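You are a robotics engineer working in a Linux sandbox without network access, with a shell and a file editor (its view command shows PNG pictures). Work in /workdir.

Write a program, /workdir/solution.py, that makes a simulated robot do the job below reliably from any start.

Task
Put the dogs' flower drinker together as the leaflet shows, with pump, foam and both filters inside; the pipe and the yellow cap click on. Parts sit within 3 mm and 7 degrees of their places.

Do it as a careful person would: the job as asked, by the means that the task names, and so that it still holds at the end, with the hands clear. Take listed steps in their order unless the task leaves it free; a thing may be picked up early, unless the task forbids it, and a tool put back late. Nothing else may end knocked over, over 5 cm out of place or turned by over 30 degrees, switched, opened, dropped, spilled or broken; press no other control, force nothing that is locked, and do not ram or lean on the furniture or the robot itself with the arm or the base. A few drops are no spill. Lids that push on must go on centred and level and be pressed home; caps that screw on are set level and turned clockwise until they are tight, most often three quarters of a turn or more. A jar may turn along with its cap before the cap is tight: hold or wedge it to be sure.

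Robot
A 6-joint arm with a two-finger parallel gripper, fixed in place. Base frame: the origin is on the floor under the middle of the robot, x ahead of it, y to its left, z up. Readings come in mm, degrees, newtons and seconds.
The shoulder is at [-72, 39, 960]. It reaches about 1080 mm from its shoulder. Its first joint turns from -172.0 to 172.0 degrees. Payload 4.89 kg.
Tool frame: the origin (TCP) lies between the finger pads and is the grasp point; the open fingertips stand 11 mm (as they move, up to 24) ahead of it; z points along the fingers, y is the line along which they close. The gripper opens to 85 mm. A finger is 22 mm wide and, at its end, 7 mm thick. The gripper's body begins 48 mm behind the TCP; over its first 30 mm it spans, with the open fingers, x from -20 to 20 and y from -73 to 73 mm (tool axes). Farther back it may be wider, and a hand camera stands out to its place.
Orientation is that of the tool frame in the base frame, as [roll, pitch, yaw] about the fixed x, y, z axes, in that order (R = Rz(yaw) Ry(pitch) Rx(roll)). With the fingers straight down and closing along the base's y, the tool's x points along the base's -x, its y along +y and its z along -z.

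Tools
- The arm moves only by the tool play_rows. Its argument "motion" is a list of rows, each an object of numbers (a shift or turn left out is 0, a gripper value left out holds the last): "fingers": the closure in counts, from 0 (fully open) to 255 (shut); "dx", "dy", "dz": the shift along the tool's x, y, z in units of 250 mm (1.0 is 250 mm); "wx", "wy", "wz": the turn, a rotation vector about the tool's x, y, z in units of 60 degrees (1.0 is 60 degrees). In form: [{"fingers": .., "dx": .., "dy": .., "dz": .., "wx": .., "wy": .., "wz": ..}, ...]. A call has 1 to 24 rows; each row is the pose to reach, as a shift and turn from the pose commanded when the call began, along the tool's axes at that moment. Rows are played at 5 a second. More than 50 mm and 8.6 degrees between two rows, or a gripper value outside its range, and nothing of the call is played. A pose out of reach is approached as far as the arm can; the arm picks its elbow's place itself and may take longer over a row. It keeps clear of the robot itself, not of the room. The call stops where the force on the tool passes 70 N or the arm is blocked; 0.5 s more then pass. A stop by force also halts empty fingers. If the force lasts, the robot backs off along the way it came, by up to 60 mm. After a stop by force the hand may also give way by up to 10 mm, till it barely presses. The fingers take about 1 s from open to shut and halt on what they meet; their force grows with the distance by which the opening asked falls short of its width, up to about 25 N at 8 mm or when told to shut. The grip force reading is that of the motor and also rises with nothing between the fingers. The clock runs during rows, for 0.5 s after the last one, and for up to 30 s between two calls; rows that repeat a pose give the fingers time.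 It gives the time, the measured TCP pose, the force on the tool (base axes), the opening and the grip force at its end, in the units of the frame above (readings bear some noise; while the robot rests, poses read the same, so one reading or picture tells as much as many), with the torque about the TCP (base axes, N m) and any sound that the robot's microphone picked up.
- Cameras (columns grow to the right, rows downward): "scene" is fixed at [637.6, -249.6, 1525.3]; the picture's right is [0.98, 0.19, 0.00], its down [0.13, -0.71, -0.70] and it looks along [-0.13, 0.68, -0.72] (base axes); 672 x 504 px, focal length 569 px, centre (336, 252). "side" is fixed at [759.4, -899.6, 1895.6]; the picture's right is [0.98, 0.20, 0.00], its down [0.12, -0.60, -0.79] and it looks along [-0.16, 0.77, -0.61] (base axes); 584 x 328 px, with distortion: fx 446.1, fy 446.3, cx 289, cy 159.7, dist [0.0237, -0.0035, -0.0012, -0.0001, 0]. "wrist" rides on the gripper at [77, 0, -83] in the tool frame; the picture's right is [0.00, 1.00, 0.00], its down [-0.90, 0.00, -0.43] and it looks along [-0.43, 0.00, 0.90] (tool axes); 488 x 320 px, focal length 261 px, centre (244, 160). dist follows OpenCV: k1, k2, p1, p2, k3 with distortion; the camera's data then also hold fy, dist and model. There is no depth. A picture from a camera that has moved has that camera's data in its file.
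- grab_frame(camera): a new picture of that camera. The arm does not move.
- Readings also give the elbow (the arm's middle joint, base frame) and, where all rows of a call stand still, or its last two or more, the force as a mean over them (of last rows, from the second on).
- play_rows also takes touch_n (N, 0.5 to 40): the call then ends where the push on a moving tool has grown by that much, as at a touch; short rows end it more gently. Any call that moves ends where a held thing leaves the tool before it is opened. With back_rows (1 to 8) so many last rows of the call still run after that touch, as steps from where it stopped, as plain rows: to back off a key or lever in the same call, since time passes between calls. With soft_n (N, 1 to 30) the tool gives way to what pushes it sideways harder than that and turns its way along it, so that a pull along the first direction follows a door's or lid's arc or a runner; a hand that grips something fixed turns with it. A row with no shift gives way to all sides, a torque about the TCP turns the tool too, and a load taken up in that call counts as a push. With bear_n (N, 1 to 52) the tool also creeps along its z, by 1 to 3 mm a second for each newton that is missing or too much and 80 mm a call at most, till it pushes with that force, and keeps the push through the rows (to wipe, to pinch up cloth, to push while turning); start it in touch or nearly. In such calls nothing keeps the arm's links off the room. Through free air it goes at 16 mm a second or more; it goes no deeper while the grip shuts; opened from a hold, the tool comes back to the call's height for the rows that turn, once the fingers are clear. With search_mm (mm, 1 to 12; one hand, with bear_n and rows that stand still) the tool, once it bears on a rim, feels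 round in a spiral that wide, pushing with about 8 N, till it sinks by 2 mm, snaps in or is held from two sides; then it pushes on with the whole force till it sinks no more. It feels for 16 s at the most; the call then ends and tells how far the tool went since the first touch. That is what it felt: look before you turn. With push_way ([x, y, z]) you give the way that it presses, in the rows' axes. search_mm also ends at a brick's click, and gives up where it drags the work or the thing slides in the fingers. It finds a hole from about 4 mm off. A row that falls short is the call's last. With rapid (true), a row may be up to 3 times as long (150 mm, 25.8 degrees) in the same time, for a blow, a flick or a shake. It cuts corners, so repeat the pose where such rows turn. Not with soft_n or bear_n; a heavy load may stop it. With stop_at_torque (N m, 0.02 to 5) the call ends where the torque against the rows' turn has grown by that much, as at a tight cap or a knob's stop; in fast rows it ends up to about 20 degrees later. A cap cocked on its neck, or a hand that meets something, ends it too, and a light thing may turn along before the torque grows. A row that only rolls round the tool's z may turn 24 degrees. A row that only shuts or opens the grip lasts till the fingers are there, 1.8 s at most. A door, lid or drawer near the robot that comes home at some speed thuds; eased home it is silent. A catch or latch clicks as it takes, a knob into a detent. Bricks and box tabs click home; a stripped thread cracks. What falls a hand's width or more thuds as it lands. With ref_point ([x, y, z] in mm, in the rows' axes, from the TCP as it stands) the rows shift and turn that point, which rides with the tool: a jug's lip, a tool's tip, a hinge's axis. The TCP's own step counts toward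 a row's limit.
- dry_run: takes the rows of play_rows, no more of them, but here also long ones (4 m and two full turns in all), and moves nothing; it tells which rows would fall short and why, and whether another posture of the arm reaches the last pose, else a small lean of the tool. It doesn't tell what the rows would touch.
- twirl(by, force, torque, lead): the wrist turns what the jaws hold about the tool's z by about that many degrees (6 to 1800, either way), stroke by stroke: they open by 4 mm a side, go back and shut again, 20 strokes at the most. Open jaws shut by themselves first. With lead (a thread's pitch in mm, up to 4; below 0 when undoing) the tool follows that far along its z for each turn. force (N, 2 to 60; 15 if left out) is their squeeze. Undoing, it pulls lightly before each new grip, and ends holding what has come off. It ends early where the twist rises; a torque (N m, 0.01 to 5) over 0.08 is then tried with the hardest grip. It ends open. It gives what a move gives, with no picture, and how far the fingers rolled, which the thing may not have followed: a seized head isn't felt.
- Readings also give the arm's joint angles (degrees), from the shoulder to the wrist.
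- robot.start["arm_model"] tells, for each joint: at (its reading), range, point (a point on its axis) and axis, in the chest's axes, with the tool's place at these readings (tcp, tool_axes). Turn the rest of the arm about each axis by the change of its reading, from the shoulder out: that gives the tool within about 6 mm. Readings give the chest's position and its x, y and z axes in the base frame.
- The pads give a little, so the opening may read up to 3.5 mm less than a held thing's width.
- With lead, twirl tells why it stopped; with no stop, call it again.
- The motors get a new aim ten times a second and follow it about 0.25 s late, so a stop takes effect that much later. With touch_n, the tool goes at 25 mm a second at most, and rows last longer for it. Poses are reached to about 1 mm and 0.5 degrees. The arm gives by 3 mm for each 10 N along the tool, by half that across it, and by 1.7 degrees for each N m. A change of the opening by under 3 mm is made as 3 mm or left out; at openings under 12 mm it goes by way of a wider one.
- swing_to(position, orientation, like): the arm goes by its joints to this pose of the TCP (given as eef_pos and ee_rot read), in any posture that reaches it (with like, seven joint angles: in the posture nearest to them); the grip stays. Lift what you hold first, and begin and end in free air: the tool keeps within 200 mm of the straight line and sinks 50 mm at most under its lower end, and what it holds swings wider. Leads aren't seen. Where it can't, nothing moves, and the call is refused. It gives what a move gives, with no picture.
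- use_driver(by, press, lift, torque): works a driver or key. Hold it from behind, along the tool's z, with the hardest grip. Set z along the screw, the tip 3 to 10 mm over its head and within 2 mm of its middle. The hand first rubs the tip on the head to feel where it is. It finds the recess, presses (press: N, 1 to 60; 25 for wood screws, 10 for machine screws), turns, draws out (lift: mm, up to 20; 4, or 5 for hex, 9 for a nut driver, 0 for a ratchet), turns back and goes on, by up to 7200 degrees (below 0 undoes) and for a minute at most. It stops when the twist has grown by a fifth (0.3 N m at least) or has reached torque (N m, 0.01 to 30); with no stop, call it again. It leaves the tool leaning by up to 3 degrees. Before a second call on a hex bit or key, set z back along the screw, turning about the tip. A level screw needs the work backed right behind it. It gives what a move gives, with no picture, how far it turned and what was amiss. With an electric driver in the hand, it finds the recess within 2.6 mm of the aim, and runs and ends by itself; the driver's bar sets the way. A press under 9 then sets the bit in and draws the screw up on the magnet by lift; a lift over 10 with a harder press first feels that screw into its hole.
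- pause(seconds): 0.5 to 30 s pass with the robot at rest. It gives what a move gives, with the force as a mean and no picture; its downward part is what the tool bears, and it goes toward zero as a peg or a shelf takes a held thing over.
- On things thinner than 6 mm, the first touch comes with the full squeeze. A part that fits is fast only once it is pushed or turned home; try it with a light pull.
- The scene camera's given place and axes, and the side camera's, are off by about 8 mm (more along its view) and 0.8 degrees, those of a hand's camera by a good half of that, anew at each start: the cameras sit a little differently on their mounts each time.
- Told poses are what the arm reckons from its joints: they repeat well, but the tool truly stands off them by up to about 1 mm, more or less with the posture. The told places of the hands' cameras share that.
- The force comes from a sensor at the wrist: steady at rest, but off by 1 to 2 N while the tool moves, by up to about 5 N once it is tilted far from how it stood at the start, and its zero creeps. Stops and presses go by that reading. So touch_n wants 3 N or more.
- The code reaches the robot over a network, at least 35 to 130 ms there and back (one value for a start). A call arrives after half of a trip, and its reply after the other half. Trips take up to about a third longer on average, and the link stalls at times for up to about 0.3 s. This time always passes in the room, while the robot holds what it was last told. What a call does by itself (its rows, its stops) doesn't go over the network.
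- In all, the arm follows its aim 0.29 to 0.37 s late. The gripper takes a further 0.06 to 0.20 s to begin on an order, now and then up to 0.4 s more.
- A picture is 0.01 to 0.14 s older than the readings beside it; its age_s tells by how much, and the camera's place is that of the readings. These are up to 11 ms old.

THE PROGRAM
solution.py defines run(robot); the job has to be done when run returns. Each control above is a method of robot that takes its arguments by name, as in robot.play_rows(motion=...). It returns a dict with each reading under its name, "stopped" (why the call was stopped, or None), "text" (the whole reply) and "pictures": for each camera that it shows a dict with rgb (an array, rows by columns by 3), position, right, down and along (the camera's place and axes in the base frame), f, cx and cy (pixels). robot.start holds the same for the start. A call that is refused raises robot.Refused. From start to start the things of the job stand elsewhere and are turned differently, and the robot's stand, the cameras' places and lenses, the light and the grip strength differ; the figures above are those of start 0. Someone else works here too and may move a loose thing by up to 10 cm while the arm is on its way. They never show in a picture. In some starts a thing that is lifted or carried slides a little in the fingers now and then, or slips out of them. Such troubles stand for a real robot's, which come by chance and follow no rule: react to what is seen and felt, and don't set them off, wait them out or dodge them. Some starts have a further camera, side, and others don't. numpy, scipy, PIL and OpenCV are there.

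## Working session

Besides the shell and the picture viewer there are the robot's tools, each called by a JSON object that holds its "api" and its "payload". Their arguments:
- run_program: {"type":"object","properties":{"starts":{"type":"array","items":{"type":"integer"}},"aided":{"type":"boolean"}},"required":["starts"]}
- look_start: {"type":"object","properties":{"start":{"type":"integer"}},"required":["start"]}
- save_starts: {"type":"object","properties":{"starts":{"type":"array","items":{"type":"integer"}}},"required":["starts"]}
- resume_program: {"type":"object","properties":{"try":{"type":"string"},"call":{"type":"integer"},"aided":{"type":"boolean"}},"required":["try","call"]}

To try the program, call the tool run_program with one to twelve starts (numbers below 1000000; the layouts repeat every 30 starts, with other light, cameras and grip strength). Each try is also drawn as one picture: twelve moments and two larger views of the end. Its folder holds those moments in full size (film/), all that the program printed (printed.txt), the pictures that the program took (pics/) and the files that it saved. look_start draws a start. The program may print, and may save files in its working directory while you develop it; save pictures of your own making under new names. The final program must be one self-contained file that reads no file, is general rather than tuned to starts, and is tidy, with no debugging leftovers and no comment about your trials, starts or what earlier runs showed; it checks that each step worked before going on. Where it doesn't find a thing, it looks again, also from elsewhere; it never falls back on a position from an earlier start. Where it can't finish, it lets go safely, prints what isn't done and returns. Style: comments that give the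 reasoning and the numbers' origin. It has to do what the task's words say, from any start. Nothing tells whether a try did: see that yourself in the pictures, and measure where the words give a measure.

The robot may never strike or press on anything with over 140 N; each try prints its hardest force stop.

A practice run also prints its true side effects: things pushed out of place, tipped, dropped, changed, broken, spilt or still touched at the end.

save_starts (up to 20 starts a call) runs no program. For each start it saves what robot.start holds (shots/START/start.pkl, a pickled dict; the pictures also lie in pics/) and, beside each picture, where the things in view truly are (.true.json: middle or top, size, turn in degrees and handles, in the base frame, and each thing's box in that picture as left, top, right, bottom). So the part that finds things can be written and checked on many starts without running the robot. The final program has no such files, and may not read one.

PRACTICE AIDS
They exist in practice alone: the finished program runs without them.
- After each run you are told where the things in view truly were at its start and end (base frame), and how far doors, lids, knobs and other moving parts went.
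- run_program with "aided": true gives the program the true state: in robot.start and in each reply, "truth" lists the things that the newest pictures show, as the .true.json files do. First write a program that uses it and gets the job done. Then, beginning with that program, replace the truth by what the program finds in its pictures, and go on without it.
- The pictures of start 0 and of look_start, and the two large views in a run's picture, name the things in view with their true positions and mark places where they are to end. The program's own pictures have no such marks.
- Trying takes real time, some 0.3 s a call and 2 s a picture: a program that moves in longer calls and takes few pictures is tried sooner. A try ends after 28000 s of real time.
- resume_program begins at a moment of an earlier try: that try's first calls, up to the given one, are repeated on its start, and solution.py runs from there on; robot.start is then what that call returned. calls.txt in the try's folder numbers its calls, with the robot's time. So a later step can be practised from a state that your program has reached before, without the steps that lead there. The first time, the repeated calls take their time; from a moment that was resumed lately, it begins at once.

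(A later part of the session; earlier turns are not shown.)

View /workdir/v/a.png

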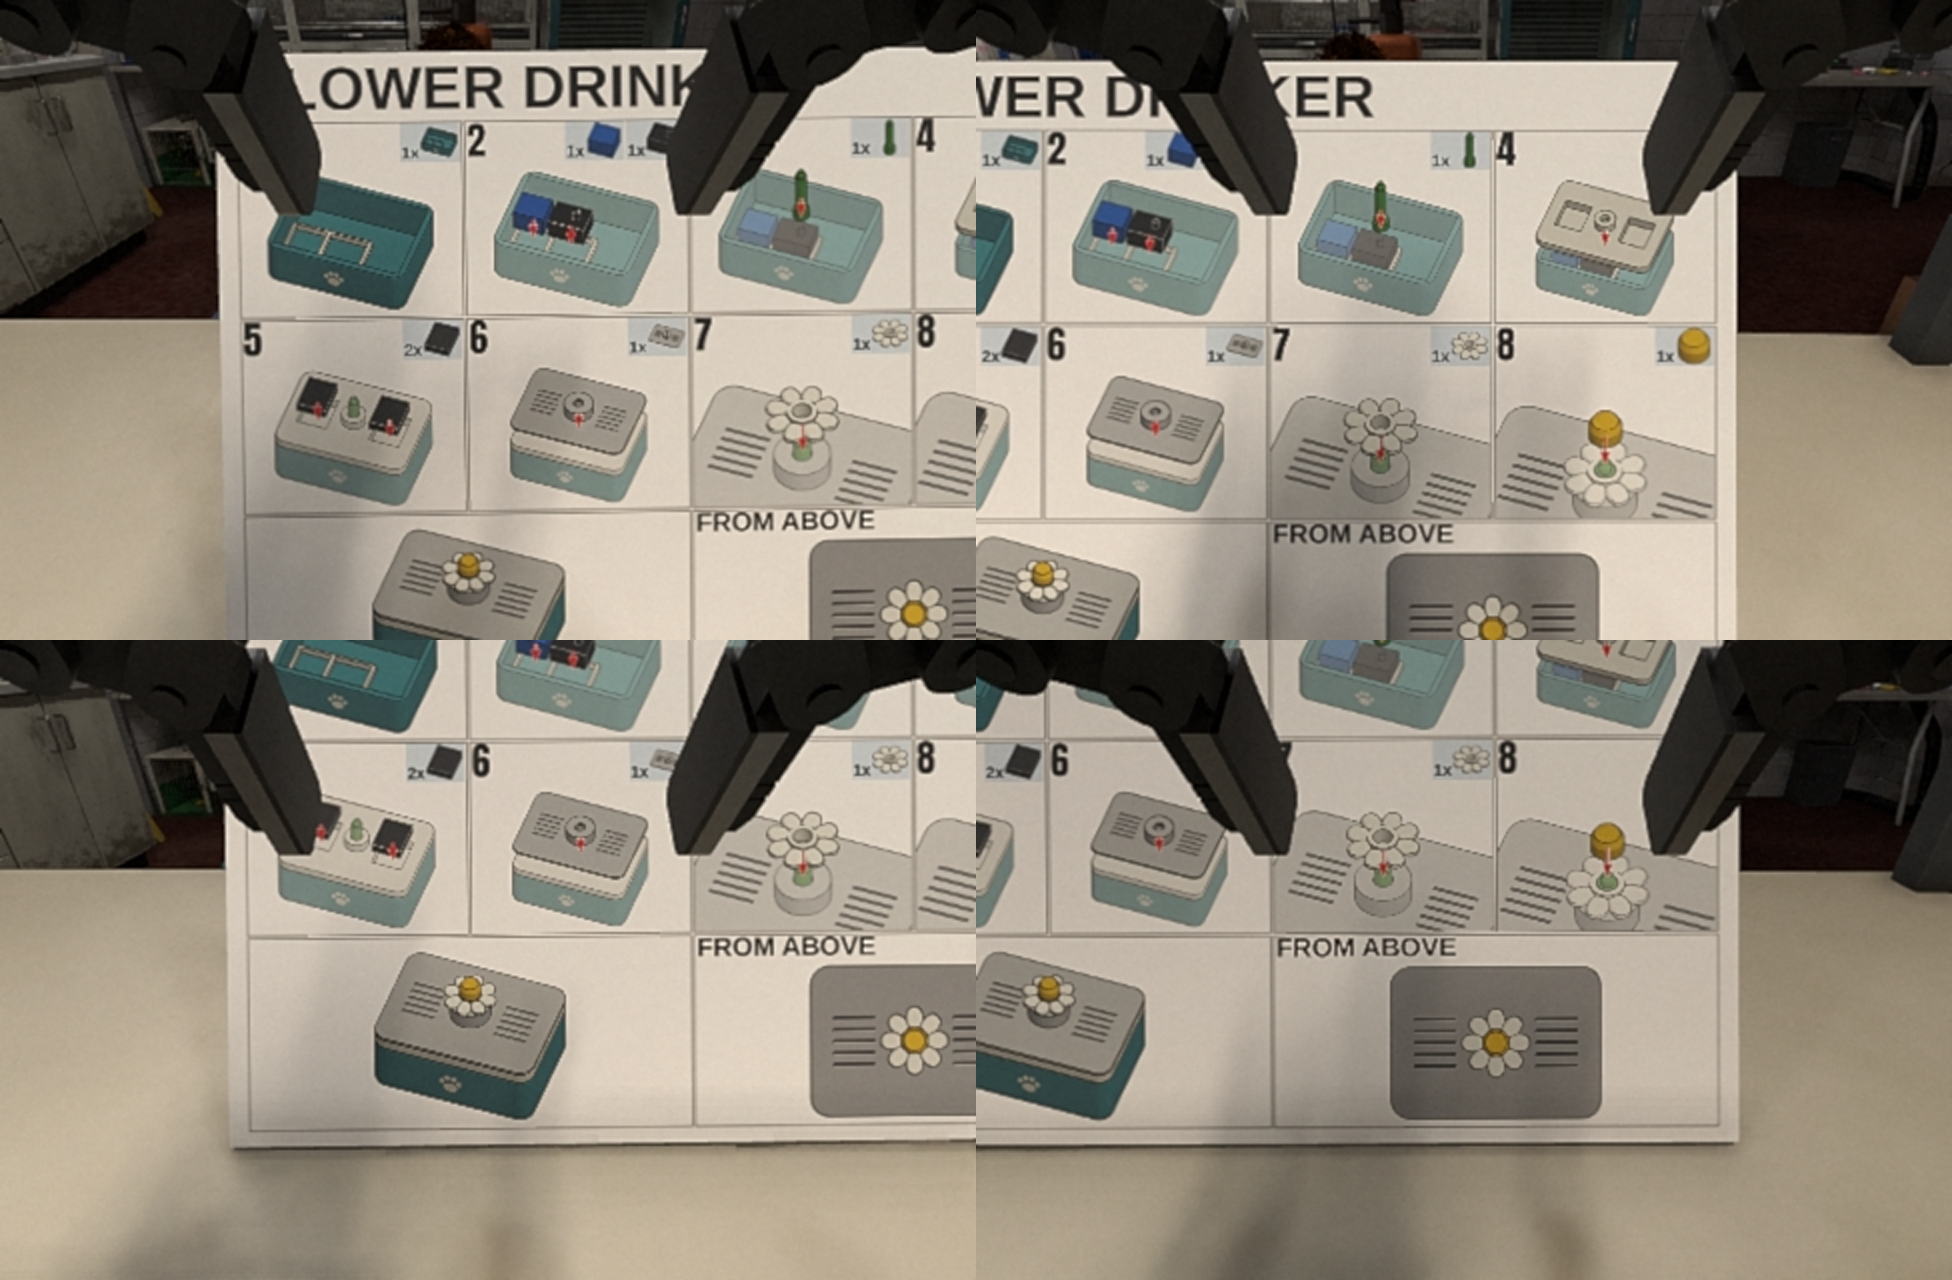

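View /workdir/v/b.png

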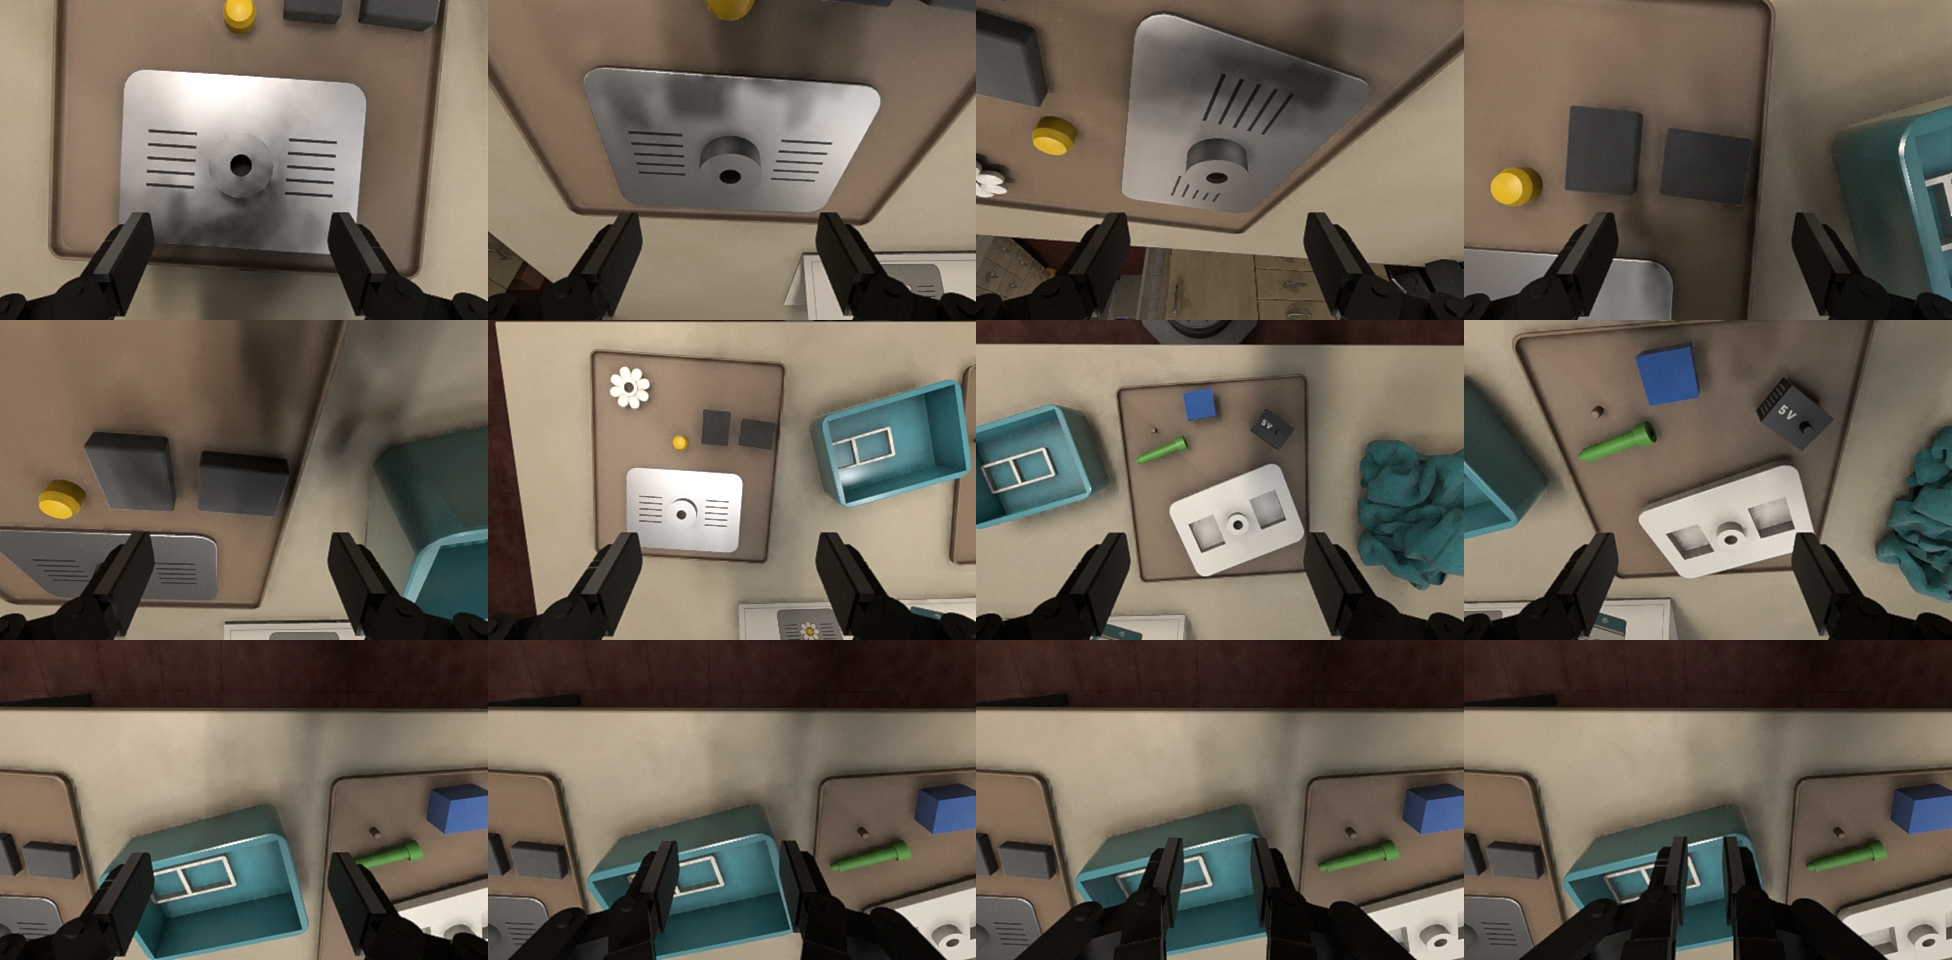

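View /workdir/v/c.png

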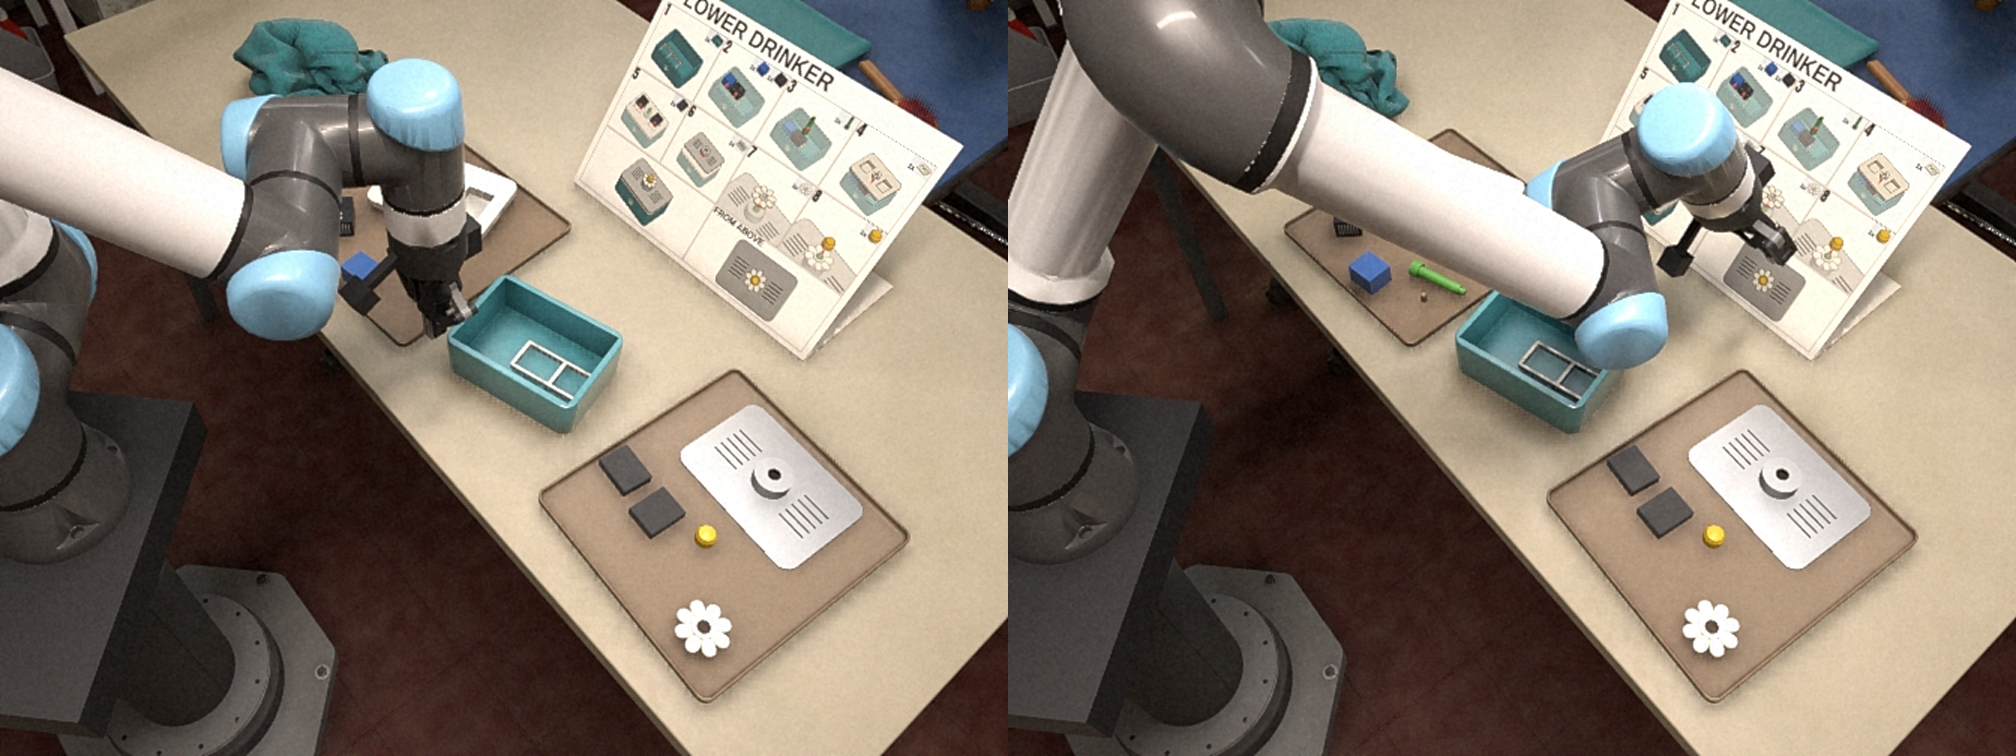

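```bash
mkdir -p /workdir/src; cd /workdir; cat > src/10_geometry.py <<'E'
import itertools

import cv2
import numpy as np
from scipy.ndimage import gaussian_filter1d
from scipy.spatial.transform import Rotation


# ------------------------------------------------------------------------------------------------
# Poses are 4 x 4 matrices; lengths are in mm and angles in degrees.
# ------------------------------------------------------------------------------------------------

def pose(xyz=(0, 0, 0), yaw=0.0, pitch=0.0, roll=0.0):
    T = np.eye(4)
    T[:3, :3] = Rotation.from_euler("xyz", (roll, pitch, yaw), degrees=True).as_matrix()
    T[:3, 3] = xyz
    return T


def inverse(T):
    return np.linalg.inv(T)


def apply(T, points):
    return np.asarray(points, float) @ T[:3, :3].T + T[:3, 3]


def shifted(T, by):
    """The pose moved along the base's axes."""
    T = T.copy()
    T[:3, 3] += by
    return T


def raised(T, height):
    return shifted(T, (0, 0, height))


def from_twist(twist):
    """A pose from a shift and a rotation vector."""
    T = np.eye(4)
    T[:3, :3] = Rotation.from_rotvec(twist[3:], degrees=True).as_matrix()
    T[:3, 3] = twist[:3]
    return T


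def to_twist(T):
    return np.r_[T[:3, 3], Rotation.from_matrix(T[:3, :3]).as_rotvec(degrees=True)]


def gap(A, B):
    """Distance and angle between two poses."""
    twist = to_twist(inverse(A) @ B)
    return np.linalg.norm(twist[:3]), np.linalg.norm(twist[3:])


def wrap(angle, period=360.0):
    return (angle + period / 2) % period - period / 2


def bearing(vector):
    return np.degrees(np.arctan2(vector[1], vector[0]))


def towards(angle):
    return np.array([np.cos(np.radians(angle)), np.sin(np.radians(angle)), 0.0])


def tilt(T):
    return np.degrees(np.arccos(np.clip(T[2, 2], -1, 1)))


FINGERS_DOWN = pose(pitch=180)


def hand(xyz, heading, lean=0.0, roll=0.0):
    """A tool pose. The hand camera looks along `heading`; `lean` swings the fingers that way."""
    return pose(xyz, heading, -lean, roll) @ FINGERS_DOWN


def hand_angles(T):
    """Heading, lean and roll of a tool pose."""
    roll, pitch, yaw = Rotation.from_matrix((T @ FINGERS_DOWN)[:3, :3]).as_euler("xyz", degrees=True)
    return np.array([yaw, -pitch, roll])


E
cat > src/50_arm.py <<'E'
# ------------------------------------------------------------------------------------------------
# The arm
# ------------------------------------------------------------------------------------------------

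class Failed(Exception):
    """A step did not work out; the text says why."""


class Kinematics:
    """The arm as robot.start describes it, to tell beforehand which poses it reaches."""

    def __init__(self, start):
        model = start["arm_model"]
        self.used = [i for i, axis in enumerate(model["axis"]) if np.any(axis)]
        chest = pose(start["chest position"])
        chest[:3, :3] = np.transpose(start["chest axes"])
        self.home = np.array(model["at"])[self.used]
        self.limits = np.array(model["range"])[self.used]
        self.points = apply(chest, np.array(model["point"])[self.used])
        self.axes = np.array(model["axis"])[self.used] @ chest[:3, :3].T
        tool = pose(model["tcp"])
        tool[:3, :3] = np.transpose(model["tool_axes"])
        self.tool = chest @ tool
        # The model is good to 6 mm, and near the stretched elbow that is worth many degrees.
        self.margin = np.array([3, 3, 18, 3, 3, 4])

    def azimuth(self, point):
        return bearing(point - self.points[0])

    def forward(self, q):
        """The tool's pose, and each joint's point and axis."""
        turns = Rotation.from_rotvec(self.axes * (q - self.home)[:, None], degrees=True).as_matrix()
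        R, t, points, axes = np.eye(3), np.zeros(3), [], []
        for turn, point, axis in zip(turns, self.points, self.axes):
            points.append(R @ point + t)
            axes.append(R @ axis)
            R, t = R @ turn, t + R @ (point - turn @ point)
        T = np.eye(4)
        T[:3, :3], T[:3, 3] = R @ self.tool[:3, :3], apply(self.tool, (0, 0, 0)) @ R.T + t
        return T, np.array(points), np.array(axes)

    def solve(self, T):
        """The joint angles for a tool pose in the posture of the start, or None."""
        q = self.home.copy()
        q[0] += wrap(self.azimuth(T[:3, 3]) - self.azimuth(self.tool[:3, 3]))
        q[5] += q[0] - self.home[0] - hand_angles(T)[0] + hand_angles(self.tool)[0]
        for _ in range(30):
            now, points, axes = self.forward(q)
            turn = Rotation.from_matrix(T[:3, :3] @ now[:3, :3].T).as_rotvec()
            error = np.r_[(T[:3, 3] - now[:3, 3]) / 300, turn]
            if np.abs(error).max() < 1e-3:
                q[5] = wrap(q[5])
                inside = (q > self.limits[:, 0] + self.margin) & (q < self.limits[:, 1] - self.margin)
                return q if inside.all() else None
            J = np.c_[np.cross(axes, now[:3, 3] - points) / 300, axes].T
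            step = np.degrees(np.linalg.solve(J.T @ J + 1e-3 * np.eye(6), J.T @ error))
            q += step / max(1, np.abs(step).max() / 25)
        return None


E
cat > dev/e3.py <<'E'
import pickle
class Arm:
    def __init__(s,robot):
        s.robot=robot; s.kin=Kinematics(robot.start); s.log=[dict(name='start',start=robot.start)]; s.note(robot.start)
    def note(s,o):
        s.last=o; r,p,y=o['ee_rot']; s.T=pose(o['eef_pos'],y,p,r); s.q=np.array(o['joint angles'])[s.kin.used]; return o
    def play(s,poses,**k):
        rows=[dict(zip(('dx','dy','dz','wx','wy','wz'),map(float,to_twist(inverse(s.T)@T)/[250,250,250,60,60,60]))) for T in poses]
        return s.note(s.robot.play_rows(motion=rows,**k))
    def move(s,G,step=45,**k):
        q=s.kin.solve(G)
        if q is None: print('unreach'); return None
        a,b=hand_angles(s.T),hand_angles(G)
        a[0]+=360*round((s.q[0]-s.q[5]-a[0])/360); b[0]+=360*round((q[0]-q[5]-b[0])/360)
        p0=s.T[:3,3]; n=int(max(np.linalg.norm(G[:3,3]-p0)/step,np.linalg.norm(a-b)/7.5))+1
        P=[hand(p0+(G[:3,3]-p0)*t,*(a+(b-a)*t)) for t in np.arange(1,n+1)/n]
        for i in range(0,n,24):
            o=s.play(P[i:i+24],**k)
            if o['stopped']: print(o['stopped']); break
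        return o
    def snap(s,name,cam='wrist'):
        o=s.robot.grab_frame(camera=cam)
        s.log.append(dict(name=name,cam=cam,pic=o['pictures'][cam],T=s.T,w=s.last['gripper_width'],truth=o.get('truth')))
    def view(s,t,dist,h,lean):
        for l in range(lean,45,5):
            G=hand((0,0,0),h,l); G=shifted(G,np.array(t)-apply(G,np.array([77,0,-83])+dist*np.array([-.43,0,.903])))
            if s.kin.solve(G) is not None: return s.move(G)
        print('no view',t,dist,h,lean)
def run(robot):
    A=Arm(robot)
    T=lambda n:[t for t in (A.log[-1].get('truth') or robot.start['truth'])+robot.start['truth'] if t['name']==n][0]
    c=lambda n:np.array(T(n)['centre'],float)
    b=c('drinker basin'); az=A.kin.azimuth(b)
    for h,l,d in ((0,-15,330),(90,-22,210),(140,0,250),(0,22,210),(-90,-22,210),(-140,0,250)):
        A.view(b,d,az+h,l); A.snap('cal')
    A.view(b,330,az,0)
    for sg in (1,-1):
        t=b+sg*310*towards(az+90); t[2]=744
        A.view(t,400,az,-15); A.snap('survey')
    for n in ('drinking deck','daisy ring','spout cap','charcoal filter','filter pan','drinker pump','filter foam','riser pipe'):
        if n=='filter pan': A.view(b,330,az,0)
        A.view(c(n),165 if n not in('filter pan','drinking deck') else 190,az+np.random.uniform(-60,60),0); A.snap(n)
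    A.view(b,230,az,0)
    if robot.start['eef_pos'][0]<300:
      G=A.T.copy()
      for i in range(4):
        G=shifted(G,np.random.uniform(-15,15,3)*[1,1,.3])@pose(yaw=3)
        for k in range(4):
            A.play([G]); print(k,to_twist(inverse(G)@A.T).round(1),end=' ')
        print()
      for i in range(6):
        T0=A.T; A.note(robot.play_rows(motion=[{'dx':(0.3 if i<3 else -.3)/250}])); print(to_twist(inverse(T0)@A.T).round(2))
      for i in range(3):
        T0=A.T; A.note(robot.play_rows(motion=[{'dx':0}])); print(to_twist(inverse(T0)@A.T).round(2))
    pickle.dump(A.log,open('log.pkl','wb'))
E
cat src/10_geometry.py src/50_arm.py dev/e3.py > solution.py
```

```text
(no output)
```

{"api": "run_program", "payload": {"starts": [0,1,8,15,22,23,24,28], "aided": true}}

```text
start 0: the program ran to its end; ended at 82 s after 60 calls; force stops 0; side effects: none; picture: runs/005_start0/film.png
truly, at the start (base frame, mm): drinker basin middle [589.0, 459.0, 771.0], turned 49.0 degrees; drinker pump middle [214.0, 604.0, 764.0], turned -78.0 degrees; filter foam middle [410.0, 597.0, 759.0], turned 98.0 degrees; filter pan middle [335.0, 728.0, 760.0], turned 51.0 degrees; charcoal filter middle [668.0, 311.0, 751.0], turned -145.0 degrees; charcoal filter middle [671.0, 217.0, 751.0], turned -52.0 degrees; drinking deck middle [822.0, 307.0, 755.0], turned -52.0 degrees; daisy ring middle [745.0, 192.0, 751.0], turned -146.0 degrees; riser pipe middle [479.0, 672.0, 755.0], turned -46.0 degrees; spout cap middle [708.0, 138.0, 752.0], turned -75.0 degrees; drinker parts tray middle [328.0, 652.0, 748.0], turned -44.0 degrees
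truly, at the end (base frame, mm): drinker basin middle [589.0, 459.0, 771.0], turned 49.0 degrees; drinker pump middle [214.0, 604.0, 764.0], turned -78.0 degrees; filter foam middle [410.0, 597.0, 759.0], turned 98.0 degrees; filter pan middle [335.0, 728.0, 760.0], turned 51.0 degrees; charcoal filter middle [668.0, 311.0, 751.0], turned -145.0 degrees; charcoal filter middle [671.0, 217.0, 751.0], turned -52.0 degrees; drinking deck middle [822.0, 307.0, 755.0], turned -52.0 degrees; daisy ring middle [745.0, 192.0, 751.0], turned -146.0 degrees; riser pipe middle [479.0, 672.0, 755.0], turned -46.0 degrees; spout cap middle [708.0, 138.0, 752.0], turned -75.0 degrees; drinker leaflet middle [678.0, 719.0, 873.0], turned -44.0 degrees; drinker parts tray middle [763.0, 261.0, 746.0], turned -52.0 degrees; drinker parts tray middle [328.0, 652.0, 748.0], turned -44.0 degrees
0 [-0.7 -1.5  0.5  0.  -0.   0.1] 1 [-0.5 -0.3 -0.7  0.  -0.   0.1] 2 [ 0.5  0.2  0.2  0.  -0.   0.1] 3 [-0.5  0.6  0.3  0.   0.1 -0.4] 
0 [ 0.2 -0.  -0.4  0.1 -0.   0.3] 1 [ 0.1  0.1 -0.3  0.  -0.  -0.2] 2 [ 0.1  0.2  0.5  0.   0.1 -0.2] 3 [-0.1 -0.7 -0.   0.1  0.1  0.3] 
0 [-0.3  0.4 -0.   0.1 -0.  -0.1] 1 [ 0.2 -0.3  0.   0.1  0.1 -0.1] 2 [-0.1  0.4 -0.1 -0.4 -0.1 -0.1] 3 [ 0.3 -0.3 -0.4  0.1 -0.   0.4] 
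0 [ 0.  -0.   0.2  0.1 -0.1 -0.1] 1 [-0.   0.   0.2  0.1 -0.1 -0.1] 2 [-0.1 -0.   0.3  0.1 -0.1 -0.1] 3 [-0.1  0.  -0.3 -0.1  0.4 -0.1] 
[-0.05  0.09 -0.1  -0.   -0.    0.  ]
[ 0.  0.  0. -0. -0.  0.]
[ 0.97  0.31 -0.2  -0.   -0.    0.  ]
[ 0.  0.  0. -0. -0.  0.]
[-0.92 -0.39 -0.   -0.   -0.    0.  ]
[ 0.  0.  0. -0. -0.  0.]
[ 0.  0.  0. -0. -0.  0.]
[ 0.  0.  0. -0. -0.  0.]
[ 0.  0.  0. -0. -0.  0.]

start 1: the program ran to its end; ended at 58 s after 35 calls; force stops 0; side effects: none; picture: runs/005_start1/film.png
truly, at the start (base frame, mm): drinker basin middle [647.0, 409.0, 771.0], turned -95.0 degrees; drinker pump middle [294.0, 528.0, 764.0], turned 51.0 degrees; filter foam middle [354.0, 522.0, 759.0], turned -35.0 degrees; filter pan middle [406.0, 662.0, 760.0], turned -98.0 degrees; charcoal filter middle [709.0, 225.0, 751.0], turned 144.0 degrees; charcoal filter middle [774.0, 171.0, 751.0], turned -169.0 degrees; drinking deck middle [876.0, 239.0, 755.0], turned -46.0 degrees; daisy ring middle [841.0, 101.0, 751.0], turned -46.0 degrees; riser pipe middle [452.0, 490.0, 753.0], turned 46.0 degrees; spout cap middle [723.0, 119.0, 752.0], turned -109.0 degrees; drinker parts tray middle [821.0, 187.0, 746.0], turned -46.0 degrees
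truly, at the end (base frame, mm): drinker basin middle [647.0, 409.0, 771.0], turned -95.0 degrees; drinker pump middle [294.0, 528.0, 764.0], turned 51.0 degrees; filter foam middle [354.0, 522.0, 759.0], turned -35.0 degrees; filter pan middle [406.0, 662.0, 760.0], turned -98.0 degrees; charcoal filter middle [709.0, 225.0, 751.0], turned 144.0 degrees; charcoal filter middle [774.0, 171.0, 751.0], turned -169.0 degrees; drinking deck middle [876.0, 239.0, 755.0], turned -46.0 degrees; daisy ring middle [841.0, 101.0, 751.0], turned -46.0 degrees; riser pipe middle [452.0, 490.0, 753.0], turned 46.0 degrees; spout cap middle [723.0, 119.0, 752.0], turned -109.0 degrees; drinker leaflet middle [831.0, 600.0, 873.0], turned -41.0 degrees; drinker parts tray middle [821.0, 187.0, 746.0], turned -46.0 degrees; drinker parts tray middle [394.0, 605.0, 748.0], turned -35.0 degrees

start 8: the program ran to its end; ended at 54 s after 35 calls; force stops 0; side effects: none; picture: runs/005_start8/film.png
truly, at the start (base frame, mm): drinker basin middle [567.0, 489.0, 771.0], turned -170.0 degrees; drinker pump middle [295.0, 683.0, 764.0], turned 85.0 degrees; filter foam middle [315.0, 596.0, 759.0], turned 46.0 degrees; filter pan middle [410.0, 779.0, 760.0], turned 145.0 degrees; charcoal filter middle [703.0, 303.0, 751.0], turned 169.0 degrees; charcoal filter middle [663.0, 227.0, 751.0], turned 64.0 degrees; drinking deck middle [824.0, 350.0, 755.0], turned -43.0 degrees; daisy ring middle [786.0, 212.0, 751.0], turned -26.0 degrees; riser pipe middle [429.0, 584.0, 753.0], turned -141.0 degrees; spout cap middle [637.0, 333.0, 752.0], turned -131.0 degrees
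truly, at the end (base frame, mm): drinker basin middle [567.0, 489.0, 771.0], turned -170.0 degrees; drinker pump middle [295.0, 683.0, 764.0], turned 85.0 degrees; filter foam middle [315.0, 596.0, 759.0], turned 46.0 degrees; filter pan middle [410.0, 779.0, 760.0], turned 145.0 degrees; charcoal filter middle [703.0, 303.0, 751.0], turned 169.0 degrees; charcoal filter middle [663.0, 227.0, 751.0], turned 64.0 degrees; drinking deck middle [824.0, 350.0, 755.0], turned -43.0 degrees; daisy ring middle [786.0, 212.0, 751.0], turned -26.0 degrees; riser pipe middle [429.0, 584.0, 753.0], turned -141.0 degrees; spout cap middle [637.0, 333.0, 752.0], turned -131.0 degrees; drinker parts tray middle [772.0, 296.0, 746.0], turned -43.0 degrees; drinker parts tray middle [378.0, 708.0, 748.0], turned -34.0 degrees; drinker leaflet middle [799.0, 725.0, 873.0], turned -49.0 degrees

start 15: the program ran to its end; ended at 76 s after 60 calls; force stops 0; side effects: none; picture: runs/005_start15/film.png
truly, at the start (base frame, mm): drinker basin middle [620.0, 525.0, 771.0], turned -75.0 degrees; drinker pump middle [252.0, 688.0, 764.0], turned -45.0 degrees; filter foam middle [293.0, 641.0, 759.0], turned -24.0 degrees; filter pan middle [421.0, 682.0, 760.0], turned 142.0 degrees; charcoal filter middle [665.0, 324.0, 751.0], turned -69.0 degrees; charcoal filter middle [736.0, 295.0, 751.0], turned -20.0 degrees; drinking deck middle [842.0, 364.0, 755.0], turned -46.0 degrees; daisy ring middle [807.0, 227.0, 751.0], turned -46.0 degrees; riser pipe middle [336.0, 600.0, 753.0], turned 10.0 degrees; spout cap middle [732.0, 196.0, 752.0], turned 123.0 degrees; drinker parts tray middle [370.0, 696.0, 748.0], turned -45.0 degrees
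truly, at the end (base frame, mm): drinker basin middle [620.0, 525.0, 771.0], turned -75.0 degrees; drinker pump middle [252.0, 688.0, 764.0], turned -45.0 degrees; filter foam middle [293.0, 641.0, 759.0], turned -24.0 degrees; filter pan middle [421.0, 682.0, 760.0], turned 142.0 degrees; charcoal filter middle [665.0, 324.0, 751.0], turned -69.0 degrees; charcoal filter middle [736.0, 295.0, 751.0], turned -20.0 degrees; drinking deck middle [842.0, 364.0, 755.0], turned -46.0 degrees; daisy ring middle [807.0, 227.0, 751.0], turned -46.0 degrees; riser pipe middle [336.0, 600.0, 753.0], turned 10.0 degrees; spout cap middle [732.0, 196.0, 752.0], turned 123.0 degrees; drinker leaflet middle [790.0, 728.0, 873.0], turned -43.0 degrees; drinker parts tray middle [788.0, 313.0, 746.0], turned -46.0 degrees; drinker parts tray middle [370.0, 696.0, 748.0], turned -45.0 degrees
0 [-0.2  0.2 -0.2  0.2 -0.1 -0.2] 1 [-0.5  0.4  0.2 -0.2 -0.3  0.3] 2 [-0.  -0.5  0.2  0.3 -0.1 -0.3] 3 [-0.1 -0.5  0.2 -0.   0.4  0.2] 
0 [-0.2  0.8 -0.6 -0.4 -0.4 -0.2] 1 [ 0.3  0.2 -0.4  0.1 -0.1  0.3] 2 [ 0.4 -0.   0.7 -0.   0.3 -0.2] 3 [-0.6 -0.2 -0.5  0.1 -0.1 -0.2] 
0 [ 0.2  0.2 -0.   0.1 -0.1  0.3] 1 [ 0.1  0.1 -0.  -0.1  0.4 -0.1] 2 [ 0.3  0.1  0.1 -0.4 -0.3 -0.1] 3 [-0.7 -0.5 -0.2  0.1 -0.1 -0.1] 
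0 [ 0.2 -0.3  0.5  0.1 -0.1  0.2] 1 [ 0.1  0.1 -0.4  0.1 -0.1  0.2] 2 [ 0.3 -0.2  0.5  0.1 -0.1 -0.3] 3 [-0.1  0.6 -0.7 -0.1  0.4  0.2] 
[ 0.02 -0.22  0.1   0.    0.   -0.  ]
[ 0.  0.  0.  0.  0. -0.]
[ 0.75  0.69  0.21  0.    0.   -0.  ]
[ 0. -0.  0.  0.  0. -0.]
[-1.03 -0.62 -0.12  0.    0.   -0.  ]
[ 0.08  0.05  0.1   0.    0.   -0.  ]
[ 0.  -0.  -0.1  0.   0.  -0. ]
[-0.   0.   0.1  0.   0.  -0. ]
[ 0.  0.  0.  0.  0. -0.]

start 22: the program ran to its end; ended at 72 s after 60 calls; force stops 0; side effects: none; picture: runs/005_start22/film.png
truly, at the start (base frame, mm): drinker basin middle [710.0, 500.0, 771.0], turned 140.0 degrees; drinker pump middle [356.0, 642.0, 764.0], turned 165.0 degrees; filter foam middle [429.0, 551.0, 759.0], turned -166.0 degrees; filter pan middle [527.0, 697.0, 760.0], turned -45.0 degrees; charcoal filter middle [786.0, 256.0, 751.0], turned -58.0 degrees; charcoal filter middle [845.0, 290.0, 751.0], turned 56.0 degrees; drinking deck middle [985.0, 267.0, 755.0], turned -58.0 degrees; daisy ring middle [866.0, 211.0, 751.0], turned 34.0 degrees; riser pipe middle [645.0, 636.0, 753.0], turned 40.0 degrees; spout cap middle [867.0, 139.0, 752.0], turned 4.0 degrees; drinker parts tray middle [484.0, 654.0, 748.0], turned -45.0 degrees
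truly, at the end (base frame, mm): drinker basin middle [710.0, 500.0, 771.0], turned 140.0 degrees; drinker pump middle [356.0, 642.0, 764.0], turned 165.0 degrees; filter foam middle [429.0, 551.0, 759.0], turned -166.0 degrees; filter pan middle [527.0, 697.0, 760.0], turned -45.0 degrees; charcoal filter middle [786.0, 256.0, 751.0], turned -58.0 degrees; charcoal filter middle [845.0, 290.0, 751.0], turned 56.0 degrees; drinking deck middle [985.0, 267.0, 755.0], turned -58.0 degrees; daisy ring middle [866.0, 211.0, 751.0], turned 34.0 degrees; riser pipe middle [645.0, 636.0, 753.0], turned 40.0 degrees; spout cap middle [867.0, 139.0, 752.0], turned 4.0 degrees; drinker leaflet middle [828.0, 725.0, 873.0], turned -48.0 degrees; drinker parts tray middle [484.0, 654.0, 748.0], turned -45.0 degrees; drinker parts tray middle [921.0, 228.0, 746.0], turned -58.0 degrees
0 [ 0.   0.6 -0.5  0.1  0.1  0.2] 1 [-0.1 -0.   0.6 -0.2 -0.4 -0.3] 2 [-0.1 -0.2 -0.4  0.1  0.   0.2] 3 [-0.1 -0.2 -0.4  0.1  0.   0.2] 
0 [ 0.7  0.5  0.7  0.1  0.1 -0.3] 1 [-0.2 -0.6  0.4  0.1  0.  -0.3] 2 [ 0.4  0.4 -0.3  0.1  0.   0.2] 3 [-1.   0.1 -0.6 -0.3  0.3  0.2] 
0 [ 0.8 -0.4  0.3 -0.1 -0.4  0. ] 1 [-0.3  0.6  0.1  0.2 -0.1  0. ] 2 [ 0.5 -0.   0.2 -0.2  0.2 -0. ] 3 [-0.8 -0.6  0.3  0.2 -0.1  0. ] 
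0 [ 0.6  0.6  0.  -0.1  0.2 -0.1] 1 [-0.  -0.2 -0.3  0.3 -0.1 -0.1] 2 [-0.1 -0.2 -0.2 -0.1  0.2 -0.1] 3 [-0.2 -0.1 -0.5 -0.1 -0.5  0.4] 
[ 0.4  -0.14  0.1   0.    0.1  -0.  ]
[-0.  0.  0.  0. -0. -0.]
[-0.  0.  0.  0. -0. -0.]
[-0.  0.  0.  0. -0. -0.]
[-0.  0.  0.  0. -0. -0.]
[-0.  0.  0.  0. -0. -0.]
[-0.  0.  0.  0. -0. -0.]
[-0.  0.  0.  0. -0. -0.]
[-0.  0.  0.  0. -0. -0.]

start 23: the program ran to its end; ended at 50 s after 35 calls; force stops 0; side effects: none; picture: runs/005_start23/film.png
truly, at the start (base frame, mm): drinker basin middle [682.0, 312.0, 771.0], turned 105.0 degrees; drinker pump middle [387.0, 523.0, 764.0], turned 149.0 degrees; filter foam middle [457.0, 455.0, 759.0], turned 21.0 degrees; filter pan middle [527.0, 555.0, 760.0], turned -45.0 degrees; charcoal filter middle [735.0, 115.0, 751.0], turned 28.0 degrees; charcoal filter middle [815.0, 43.0, 751.0], turned 19.0 degrees; drinking deck middle [963.0, 127.0, 755.0], turned -62.0 degrees; daisy ring middle [891.0, 4.0, 751.0], turned -62.0 degrees; riser pipe middle [384.0, 428.0, 753.0], turned -55.0 degrees; spout cap middle [787.0, 125.0, 752.0], turned 171.0 degrees
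truly, at the end (base frame, mm): drinker basin middle [682.0, 312.0, 771.0], turned 105.0 degrees; drinker pump middle [387.0, 523.0, 764.0], turned 149.0 degrees; filter foam middle [457.0, 455.0, 759.0], turned 21.0 degrees; filter pan middle [527.0, 555.0, 760.0], turned -45.0 degrees; charcoal filter middle [735.0, 115.0, 751.0], turned 28.0 degrees; charcoal filter middle [815.0, 43.0, 751.0], turned 19.0 degrees; drinking deck middle [963.0, 127.0, 755.0], turned -62.0 degrees; daisy ring middle [891.0, 4.0, 751.0], turned -62.0 degrees; riser pipe middle [384.0, 428.0, 753.0], turned -55.0 degrees; spout cap middle [787.0, 125.0, 752.0], turned 171.0 degrees; drinker parts tray middle [484.0, 513.0, 748.0], turned -45.0 degrees; drinker leaflet middle [905.0, 529.0, 873.0], turned -48.0 degrees; drinker parts tray middle [896.0, 92.0, 746.0], turned -62.0 degrees

start 24: the program ran to its end; ended at 73 s after 60 calls; force stops 0; side effects: none; picture: runs/005_start24/film.png
truly, at the start (base frame, mm): drinker basin middle [734.0, 502.0, 771.0], turned -108.0 degrees; drinker pump middle [345.0, 625.0, 764.0], turned 13.0 degrees; filter foam middle [460.0, 562.0, 759.0], turned -43.0 degrees; filter pan middle [515.0, 693.0, 760.0], turned -41.0 degrees; charcoal filter middle [778.0, 260.0, 751.0], turned 37.0 degrees; charcoal filter middle [878.0, 253.0, 751.0], turned 40.0 degrees; drinking deck middle [982.0, 291.0, 755.0], turned -50.0 degrees; daisy ring middle [816.0, 191.0, 751.0], turned -173.0 degrees; riser pipe middle [504.0, 493.0, 753.0], turned -121.0 degrees; spout cap middle [863.0, 122.0, 752.0], turned 64.0 degrees
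truly, at the end (base frame, mm): drinker basin middle [734.0, 502.0, 771.0], turned -108.0 degrees; drinker pump middle [345.0, 625.0, 764.0], turned 13.0 degrees; filter foam middle [460.0, 562.0, 759.0], turned -43.0 degrees; filter pan middle [515.0, 693.0, 760.0], turned -41.0 degrees; charcoal filter middle [778.0, 260.0, 751.0], turned 37.0 degrees; charcoal filter middle [878.0, 253.0, 751.0], turned 40.0 degrees; drinking deck middle [982.0, 291.0, 755.0], turned -50.0 degrees; daisy ring middle [816.0, 191.0, 751.0], turned -173.0 degrees; riser pipe middle [504.0, 493.0, 753.0], turned -121.0 degrees; spout cap middle [863.0, 122.0, 752.0], turned 64.0 degrees; drinker leaflet middle [924.0, 657.0, 873.0], turned -45.0 degrees; drinker parts tray middle [476.0, 648.0, 748.0], turned -41.0 degrees; drinker parts tray middle [925.0, 242.0, 746.0], turned -50.0 degrees
0 [ 0.3 -0.4 -0.3 -0.  -0.  -0.3] 1 [-0.1  0.5 -0.2 -0.  -0.   0.2] 2 [-0.1  0.5 -0.2 -0.  -0.   0.2] 3 [-0.5 -0.8  0.6 -0.  -0.  -0.3] 
0 [ 0.5  0.1 -0.2 -0.  -0.   0.1] 1 [-0.1 -0.3  0.2 -0.  -0.  -0. ] 2 [-0.1 -0.   0.5 -0.  -0.  -0. ] 3 [-0.1 -0.2 -0.7 -0.  -0.  -0. ] 
0 [ 0.6  0.7  0.3  0.1 -0.  -0.2] 1 [-0.4  0.3  0.4 -0.  -0.   0.3] 2 [ 0.1 -0.9 -0.8 -0.  -0.  -0.2] 3 [-0.4  0.2  0.3 -0.  -0.  -0.2] 
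0 [ 0.5  0.4  0.3  0.1 -0.   0.4] 1 [-0.5 -0.1 -0.7 -0.  -0.  -0.1] 2 [-0.4 -0.   0.4 -0.  -0.  -0.1] 3 [ 0.9 -0.6  0.2 -0.  -0.  -0.1] 
[ 0.05  0.13  0.2   0.   -0.   -0.  ]
[ 0.   0.  -0.1  0.  -0.  -0. ]
[ 0.83  0.6   0.    0.   -0.   -0.  ]
[-0. -0.  0.  0. -0. -0.]
[-0.96 -0.55  0.1   0.   -0.   -0.  ]
[-0.04  0.09  0.    0.   -0.   -0.  ]
[-0. -0.  0.  0. -0. -0.]
[-0. -0.  0.  0. -0. -0.]
[-0. -0.  0.  0. -0. -0.]

start 28: the program ran to its end; ended at 52 s after 35 calls; force stops 0; side effects: none; picture: runs/005_start28/film.png
truly, at the start (base frame, mm): drinker basin middle [746.0, 381.0, 771.0], turned 38.0 degrees; drinker pump middle [364.0, 565.0, 764.0], turned 31.0 degrees; filter foam middle [450.0, 530.0, 759.0], turned -54.0 degrees; filter pan middle [513.0, 626.0, 760.0], turned -45.0 degrees; charcoal filter middle [749.0, 186.0, 751.0], turned -46.0 degrees; charcoal filter middle [816.0, 158.0, 751.0], turned 115.0 degrees; drinking deck middle [941.0, 239.0, 755.0], turned -46.0 degrees; daisy ring middle [907.0, 102.0, 751.0], turned -46.0 degrees; riser pipe middle [624.0, 508.0, 749.0], turned -135.0 degrees; spout cap middle [805.0, 281.0, 752.0], turned 42.0 degrees
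truly, at the end (base frame, mm): drinker basin middle [746.0, 381.0, 771.0], turned 38.0 degrees; drinker pump middle [364.0, 565.0, 764.0], turned 31.0 degrees; filter foam middle [450.0, 530.0, 759.0], turned -54.0 degrees; filter pan middle [513.0, 626.0, 760.0], turned -45.0 degrees; charcoal filter middle [749.0, 186.0, 751.0], turned -46.0 degrees; charcoal filter middle [816.0, 158.0, 751.0], turned 115.0 degrees; drinking deck middle [941.0, 239.0, 755.0], turned -46.0 degrees; daisy ring middle [907.0, 102.0, 751.0], turned -46.0 degrees; riser pipe middle [624.0, 508.0, 749.0], turned -135.0 degrees; spout cap middle [805.0, 281.0, 752.0], turned 42.0 degrees; drinker parts tray middle [887.0, 187.0, 746.0], turned -46.0 degrees; drinker leaflet middle [946.0, 566.0, 873.0], turned -46.0 degrees; drinker parts tray middle [470.0, 583.0, 748.0], turned -45.0 degrees
```

```bash
cd /workdir; python3 - <<'E'
s=open('dev/e3.py').read()
s=s[:s.index('def run')]+'''
def run(robot):
    np.set_printoptions(suppress=True,linewidth=200)
    A=Arm(robot)
    A.move(hand((600,300,900),26.5))
    def seq(key,d,n,idx):
        T0=A.T; out=[]
        for sg in (1,-1):
            for i in range(n):
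                A.note(robot.play_rows(motion=[{key:sg*d}])); out.append(to_twist(inverse(T0)@A.T))
        out=np.array(out); print(key,d*(250 if key[0]=='d' else 60))
        for i in idx: print('  ',i,' '.join('%.1f'%v for v in out[:,i]))
    seq('wz',.1/60,14,[5])
    seq('dy',.2/250,14,[1,5])
    seq('dx',.25/250,14,[0,2,4])
    seq('dz',1/250,14,[0,1,2,4])
    seq('wz',1.3/60,8,[5])
    seq('dy',3.3/250,8,[1,5])
'''
open('dev/e4.py','w').write(s)
E
cat src/10_geometry.py src/50_arm.py dev/e4.py > solution.py
```

```text
(no output)
```

{"api": "run_program", "payload": {"starts": [15]}}

```text
start 15: the program ran to its end; ended at 135 s after 145 calls; force stops 0; side effects: none; picture: runs/006_start15/film.png
truly, at the start (base frame, mm): drinker basin middle [620.0, 525.0, 771.0], turned -75.0 degrees; drinker pump middle [252.0, 688.0, 764.0], turned -45.0 degrees; filter foam middle [293.0, 641.0, 759.0], turned -24.0 degrees; filter pan middle [421.0, 682.0, 760.0], turned 142.0 degrees; charcoal filter middle [665.0, 324.0, 751.0], turned -69.0 degrees; charcoal filter middle [736.0, 295.0, 751.0], turned -20.0 degrees; drinking deck middle [842.0, 364.0, 755.0], turned -46.0 degrees; daisy ring middle [807.0, 227.0, 751.0], turned -46.0 degrees; riser pipe middle [336.0, 600.0, 753.0], turned 10.0 degrees; spout cap middle [732.0, 196.0, 752.0], turned 123.0 degrees; drinker parts tray middle [370.0, 696.0, 748.0], turned -45.0 degrees
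truly, at the end (base frame, mm): drinker basin middle [620.0, 525.0, 771.0], turned -75.0 degrees; drinker pump middle [252.0, 688.0, 764.0], turned -45.0 degrees; filter foam middle [293.0, 641.0, 759.0], turned -24.0 degrees; filter pan middle [421.0, 682.0, 760.0], turned 142.0 degrees; charcoal filter middle [665.0, 324.0, 751.0], turned -69.0 degrees; charcoal filter middle [736.0, 295.0, 751.0], turned -20.0 degrees; drinking deck middle [842.0, 364.0, 755.0], turned -46.0 degrees; daisy ring middle [807.0, 227.0, 751.0], turned -46.0 degrees; riser pipe middle [336.0, 600.0, 753.0], turned 10.0 degrees; spout cap middle [732.0, 196.0, 752.0], turned 123.0 degrees; drinker parts tray middle [788.0, 313.0, 746.0], turned -46.0 degrees
wz 0.1
   5 0.1 0.1 0.1 0.6 0.6 0.6 0.6 0.6 1.1 1.1 1.1 1.1 1.1 1.6 1.6 1.1 1.1 1.1 1.1 1.1 0.6 0.6 0.6 0.6 0.6 0.1 0.1 0.1
dy 0.2
   1 0.0 0.0 1.0 1.0 1.0 1.0 1.0 2.1 1.8 1.8 1.8 2.8 2.8 2.8 2.8 2.8 2.8 1.7 1.7 1.7 1.7 1.7 0.9 0.9 0.9 0.9 0.9 -0.0
   5 -0.0 -0.0 -0.0 -0.0 -0.0 -0.0 -0.0 -0.0 -0.0 -0.0 -0.0 -0.0 -0.0 -0.0 -0.0 -0.0 -0.0 -0.0 -0.0 -0.0 -0.0 -0.0 -0.0 -0.0 -0.0 -0.0 -0.0 -0.0
dx 0.25
   0 0.0 0.0 0.0 0.0 0.0 1.0 1.0 1.0 1.0 1.0 2.1 2.2 2.2 2.2 2.2 2.2 2.2 2.2 1.0 1.0 1.0 1.0 1.0 0.4 0.4 0.4 0.4 -0.3
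   2 0.0 0.0 0.0 0.0 0.0 -0.2 -0.2 -0.2 -0.2 -0.2 -0.1 -0.1 -0.1 -0.1 -0.1 -0.1 -0.1 -0.1 -0.0 -0.0 -0.0 -0.0 -0.0 0.1 -0.0 0.1 0.1 0.1
   4 -0.0 -0.0 -0.0 -0.0 -0.0 -0.0 -0.0 -0.0 -0.0 -0.0 -0.0 -0.0 -0.0 -0.0 -0.0 -0.0 -0.0 -0.0 -0.0 -0.0 -0.0 -0.0 -0.0 -0.0 -0.0 -0.0 -0.0 -0.0
dz 1.0
   0 -0.3 -0.1 -0.3 -0.3 -0.1 -0.2 -0.3 -0.3 -0.3 -0.2 -0.4 -0.2 -0.3 0.0 -0.0 -0.2 -0.0 -0.3 -0.4 -0.4 -0.2 -0.4 -0.2 -0.3 -0.3 -0.2 -0.3 -0.3
   1 -0.0 -0.0 0.0 0.2 -0.0 0.1 -0.0 0.2 0.0 0.0 0.1 0.1 -0.0 0.1 0.2 0.3 0.1 0.2 0.1 0.2 0.3 0.1 0.7 0.3 0.3 0.1 0.4 0.4
   2 0.7 2.0 2.8 3.7 4.9 5.8 7.1 8.0 9.2 10.0 10.9 11.7 12.7 13.9 12.7 11.9 10.8 9.6 8.7 7.4 6.5 5.4 4.2 3.3 2.7 1.7 0.7 -0.7
   4 -0.0 -0.0 -0.0 -0.0 -0.0 -0.0 -0.0 -0.0 -0.0 -0.0 -0.0 -0.0 -0.0 -0.0 -0.0 -0.0 -0.0 -0.0 -0.0 -0.0 -0.0 -0.0 -0.0 -0.0 -0.0 -0.0 -0.0 -0.0
wz 1.3
   5 1.2 2.4 3.9 4.9 6.5 7.7 8.8 10.3 9.2 7.6 6.4 5.2 3.9 2.5 1.2 0.1
dy 3.3
   1 3.4 6.7 9.8 13.6 16.7 20.3 23.5 26.7 23.5 20.3 17.0 13.6 10.5 7.5 3.6 0.6
   5 0.1 0.1 0.1 0.1 -0.0 -0.0 0.1 0.1 -0.0 -0.0 0.1 0.1 0.1 -0.0 -0.0 -0.0
```

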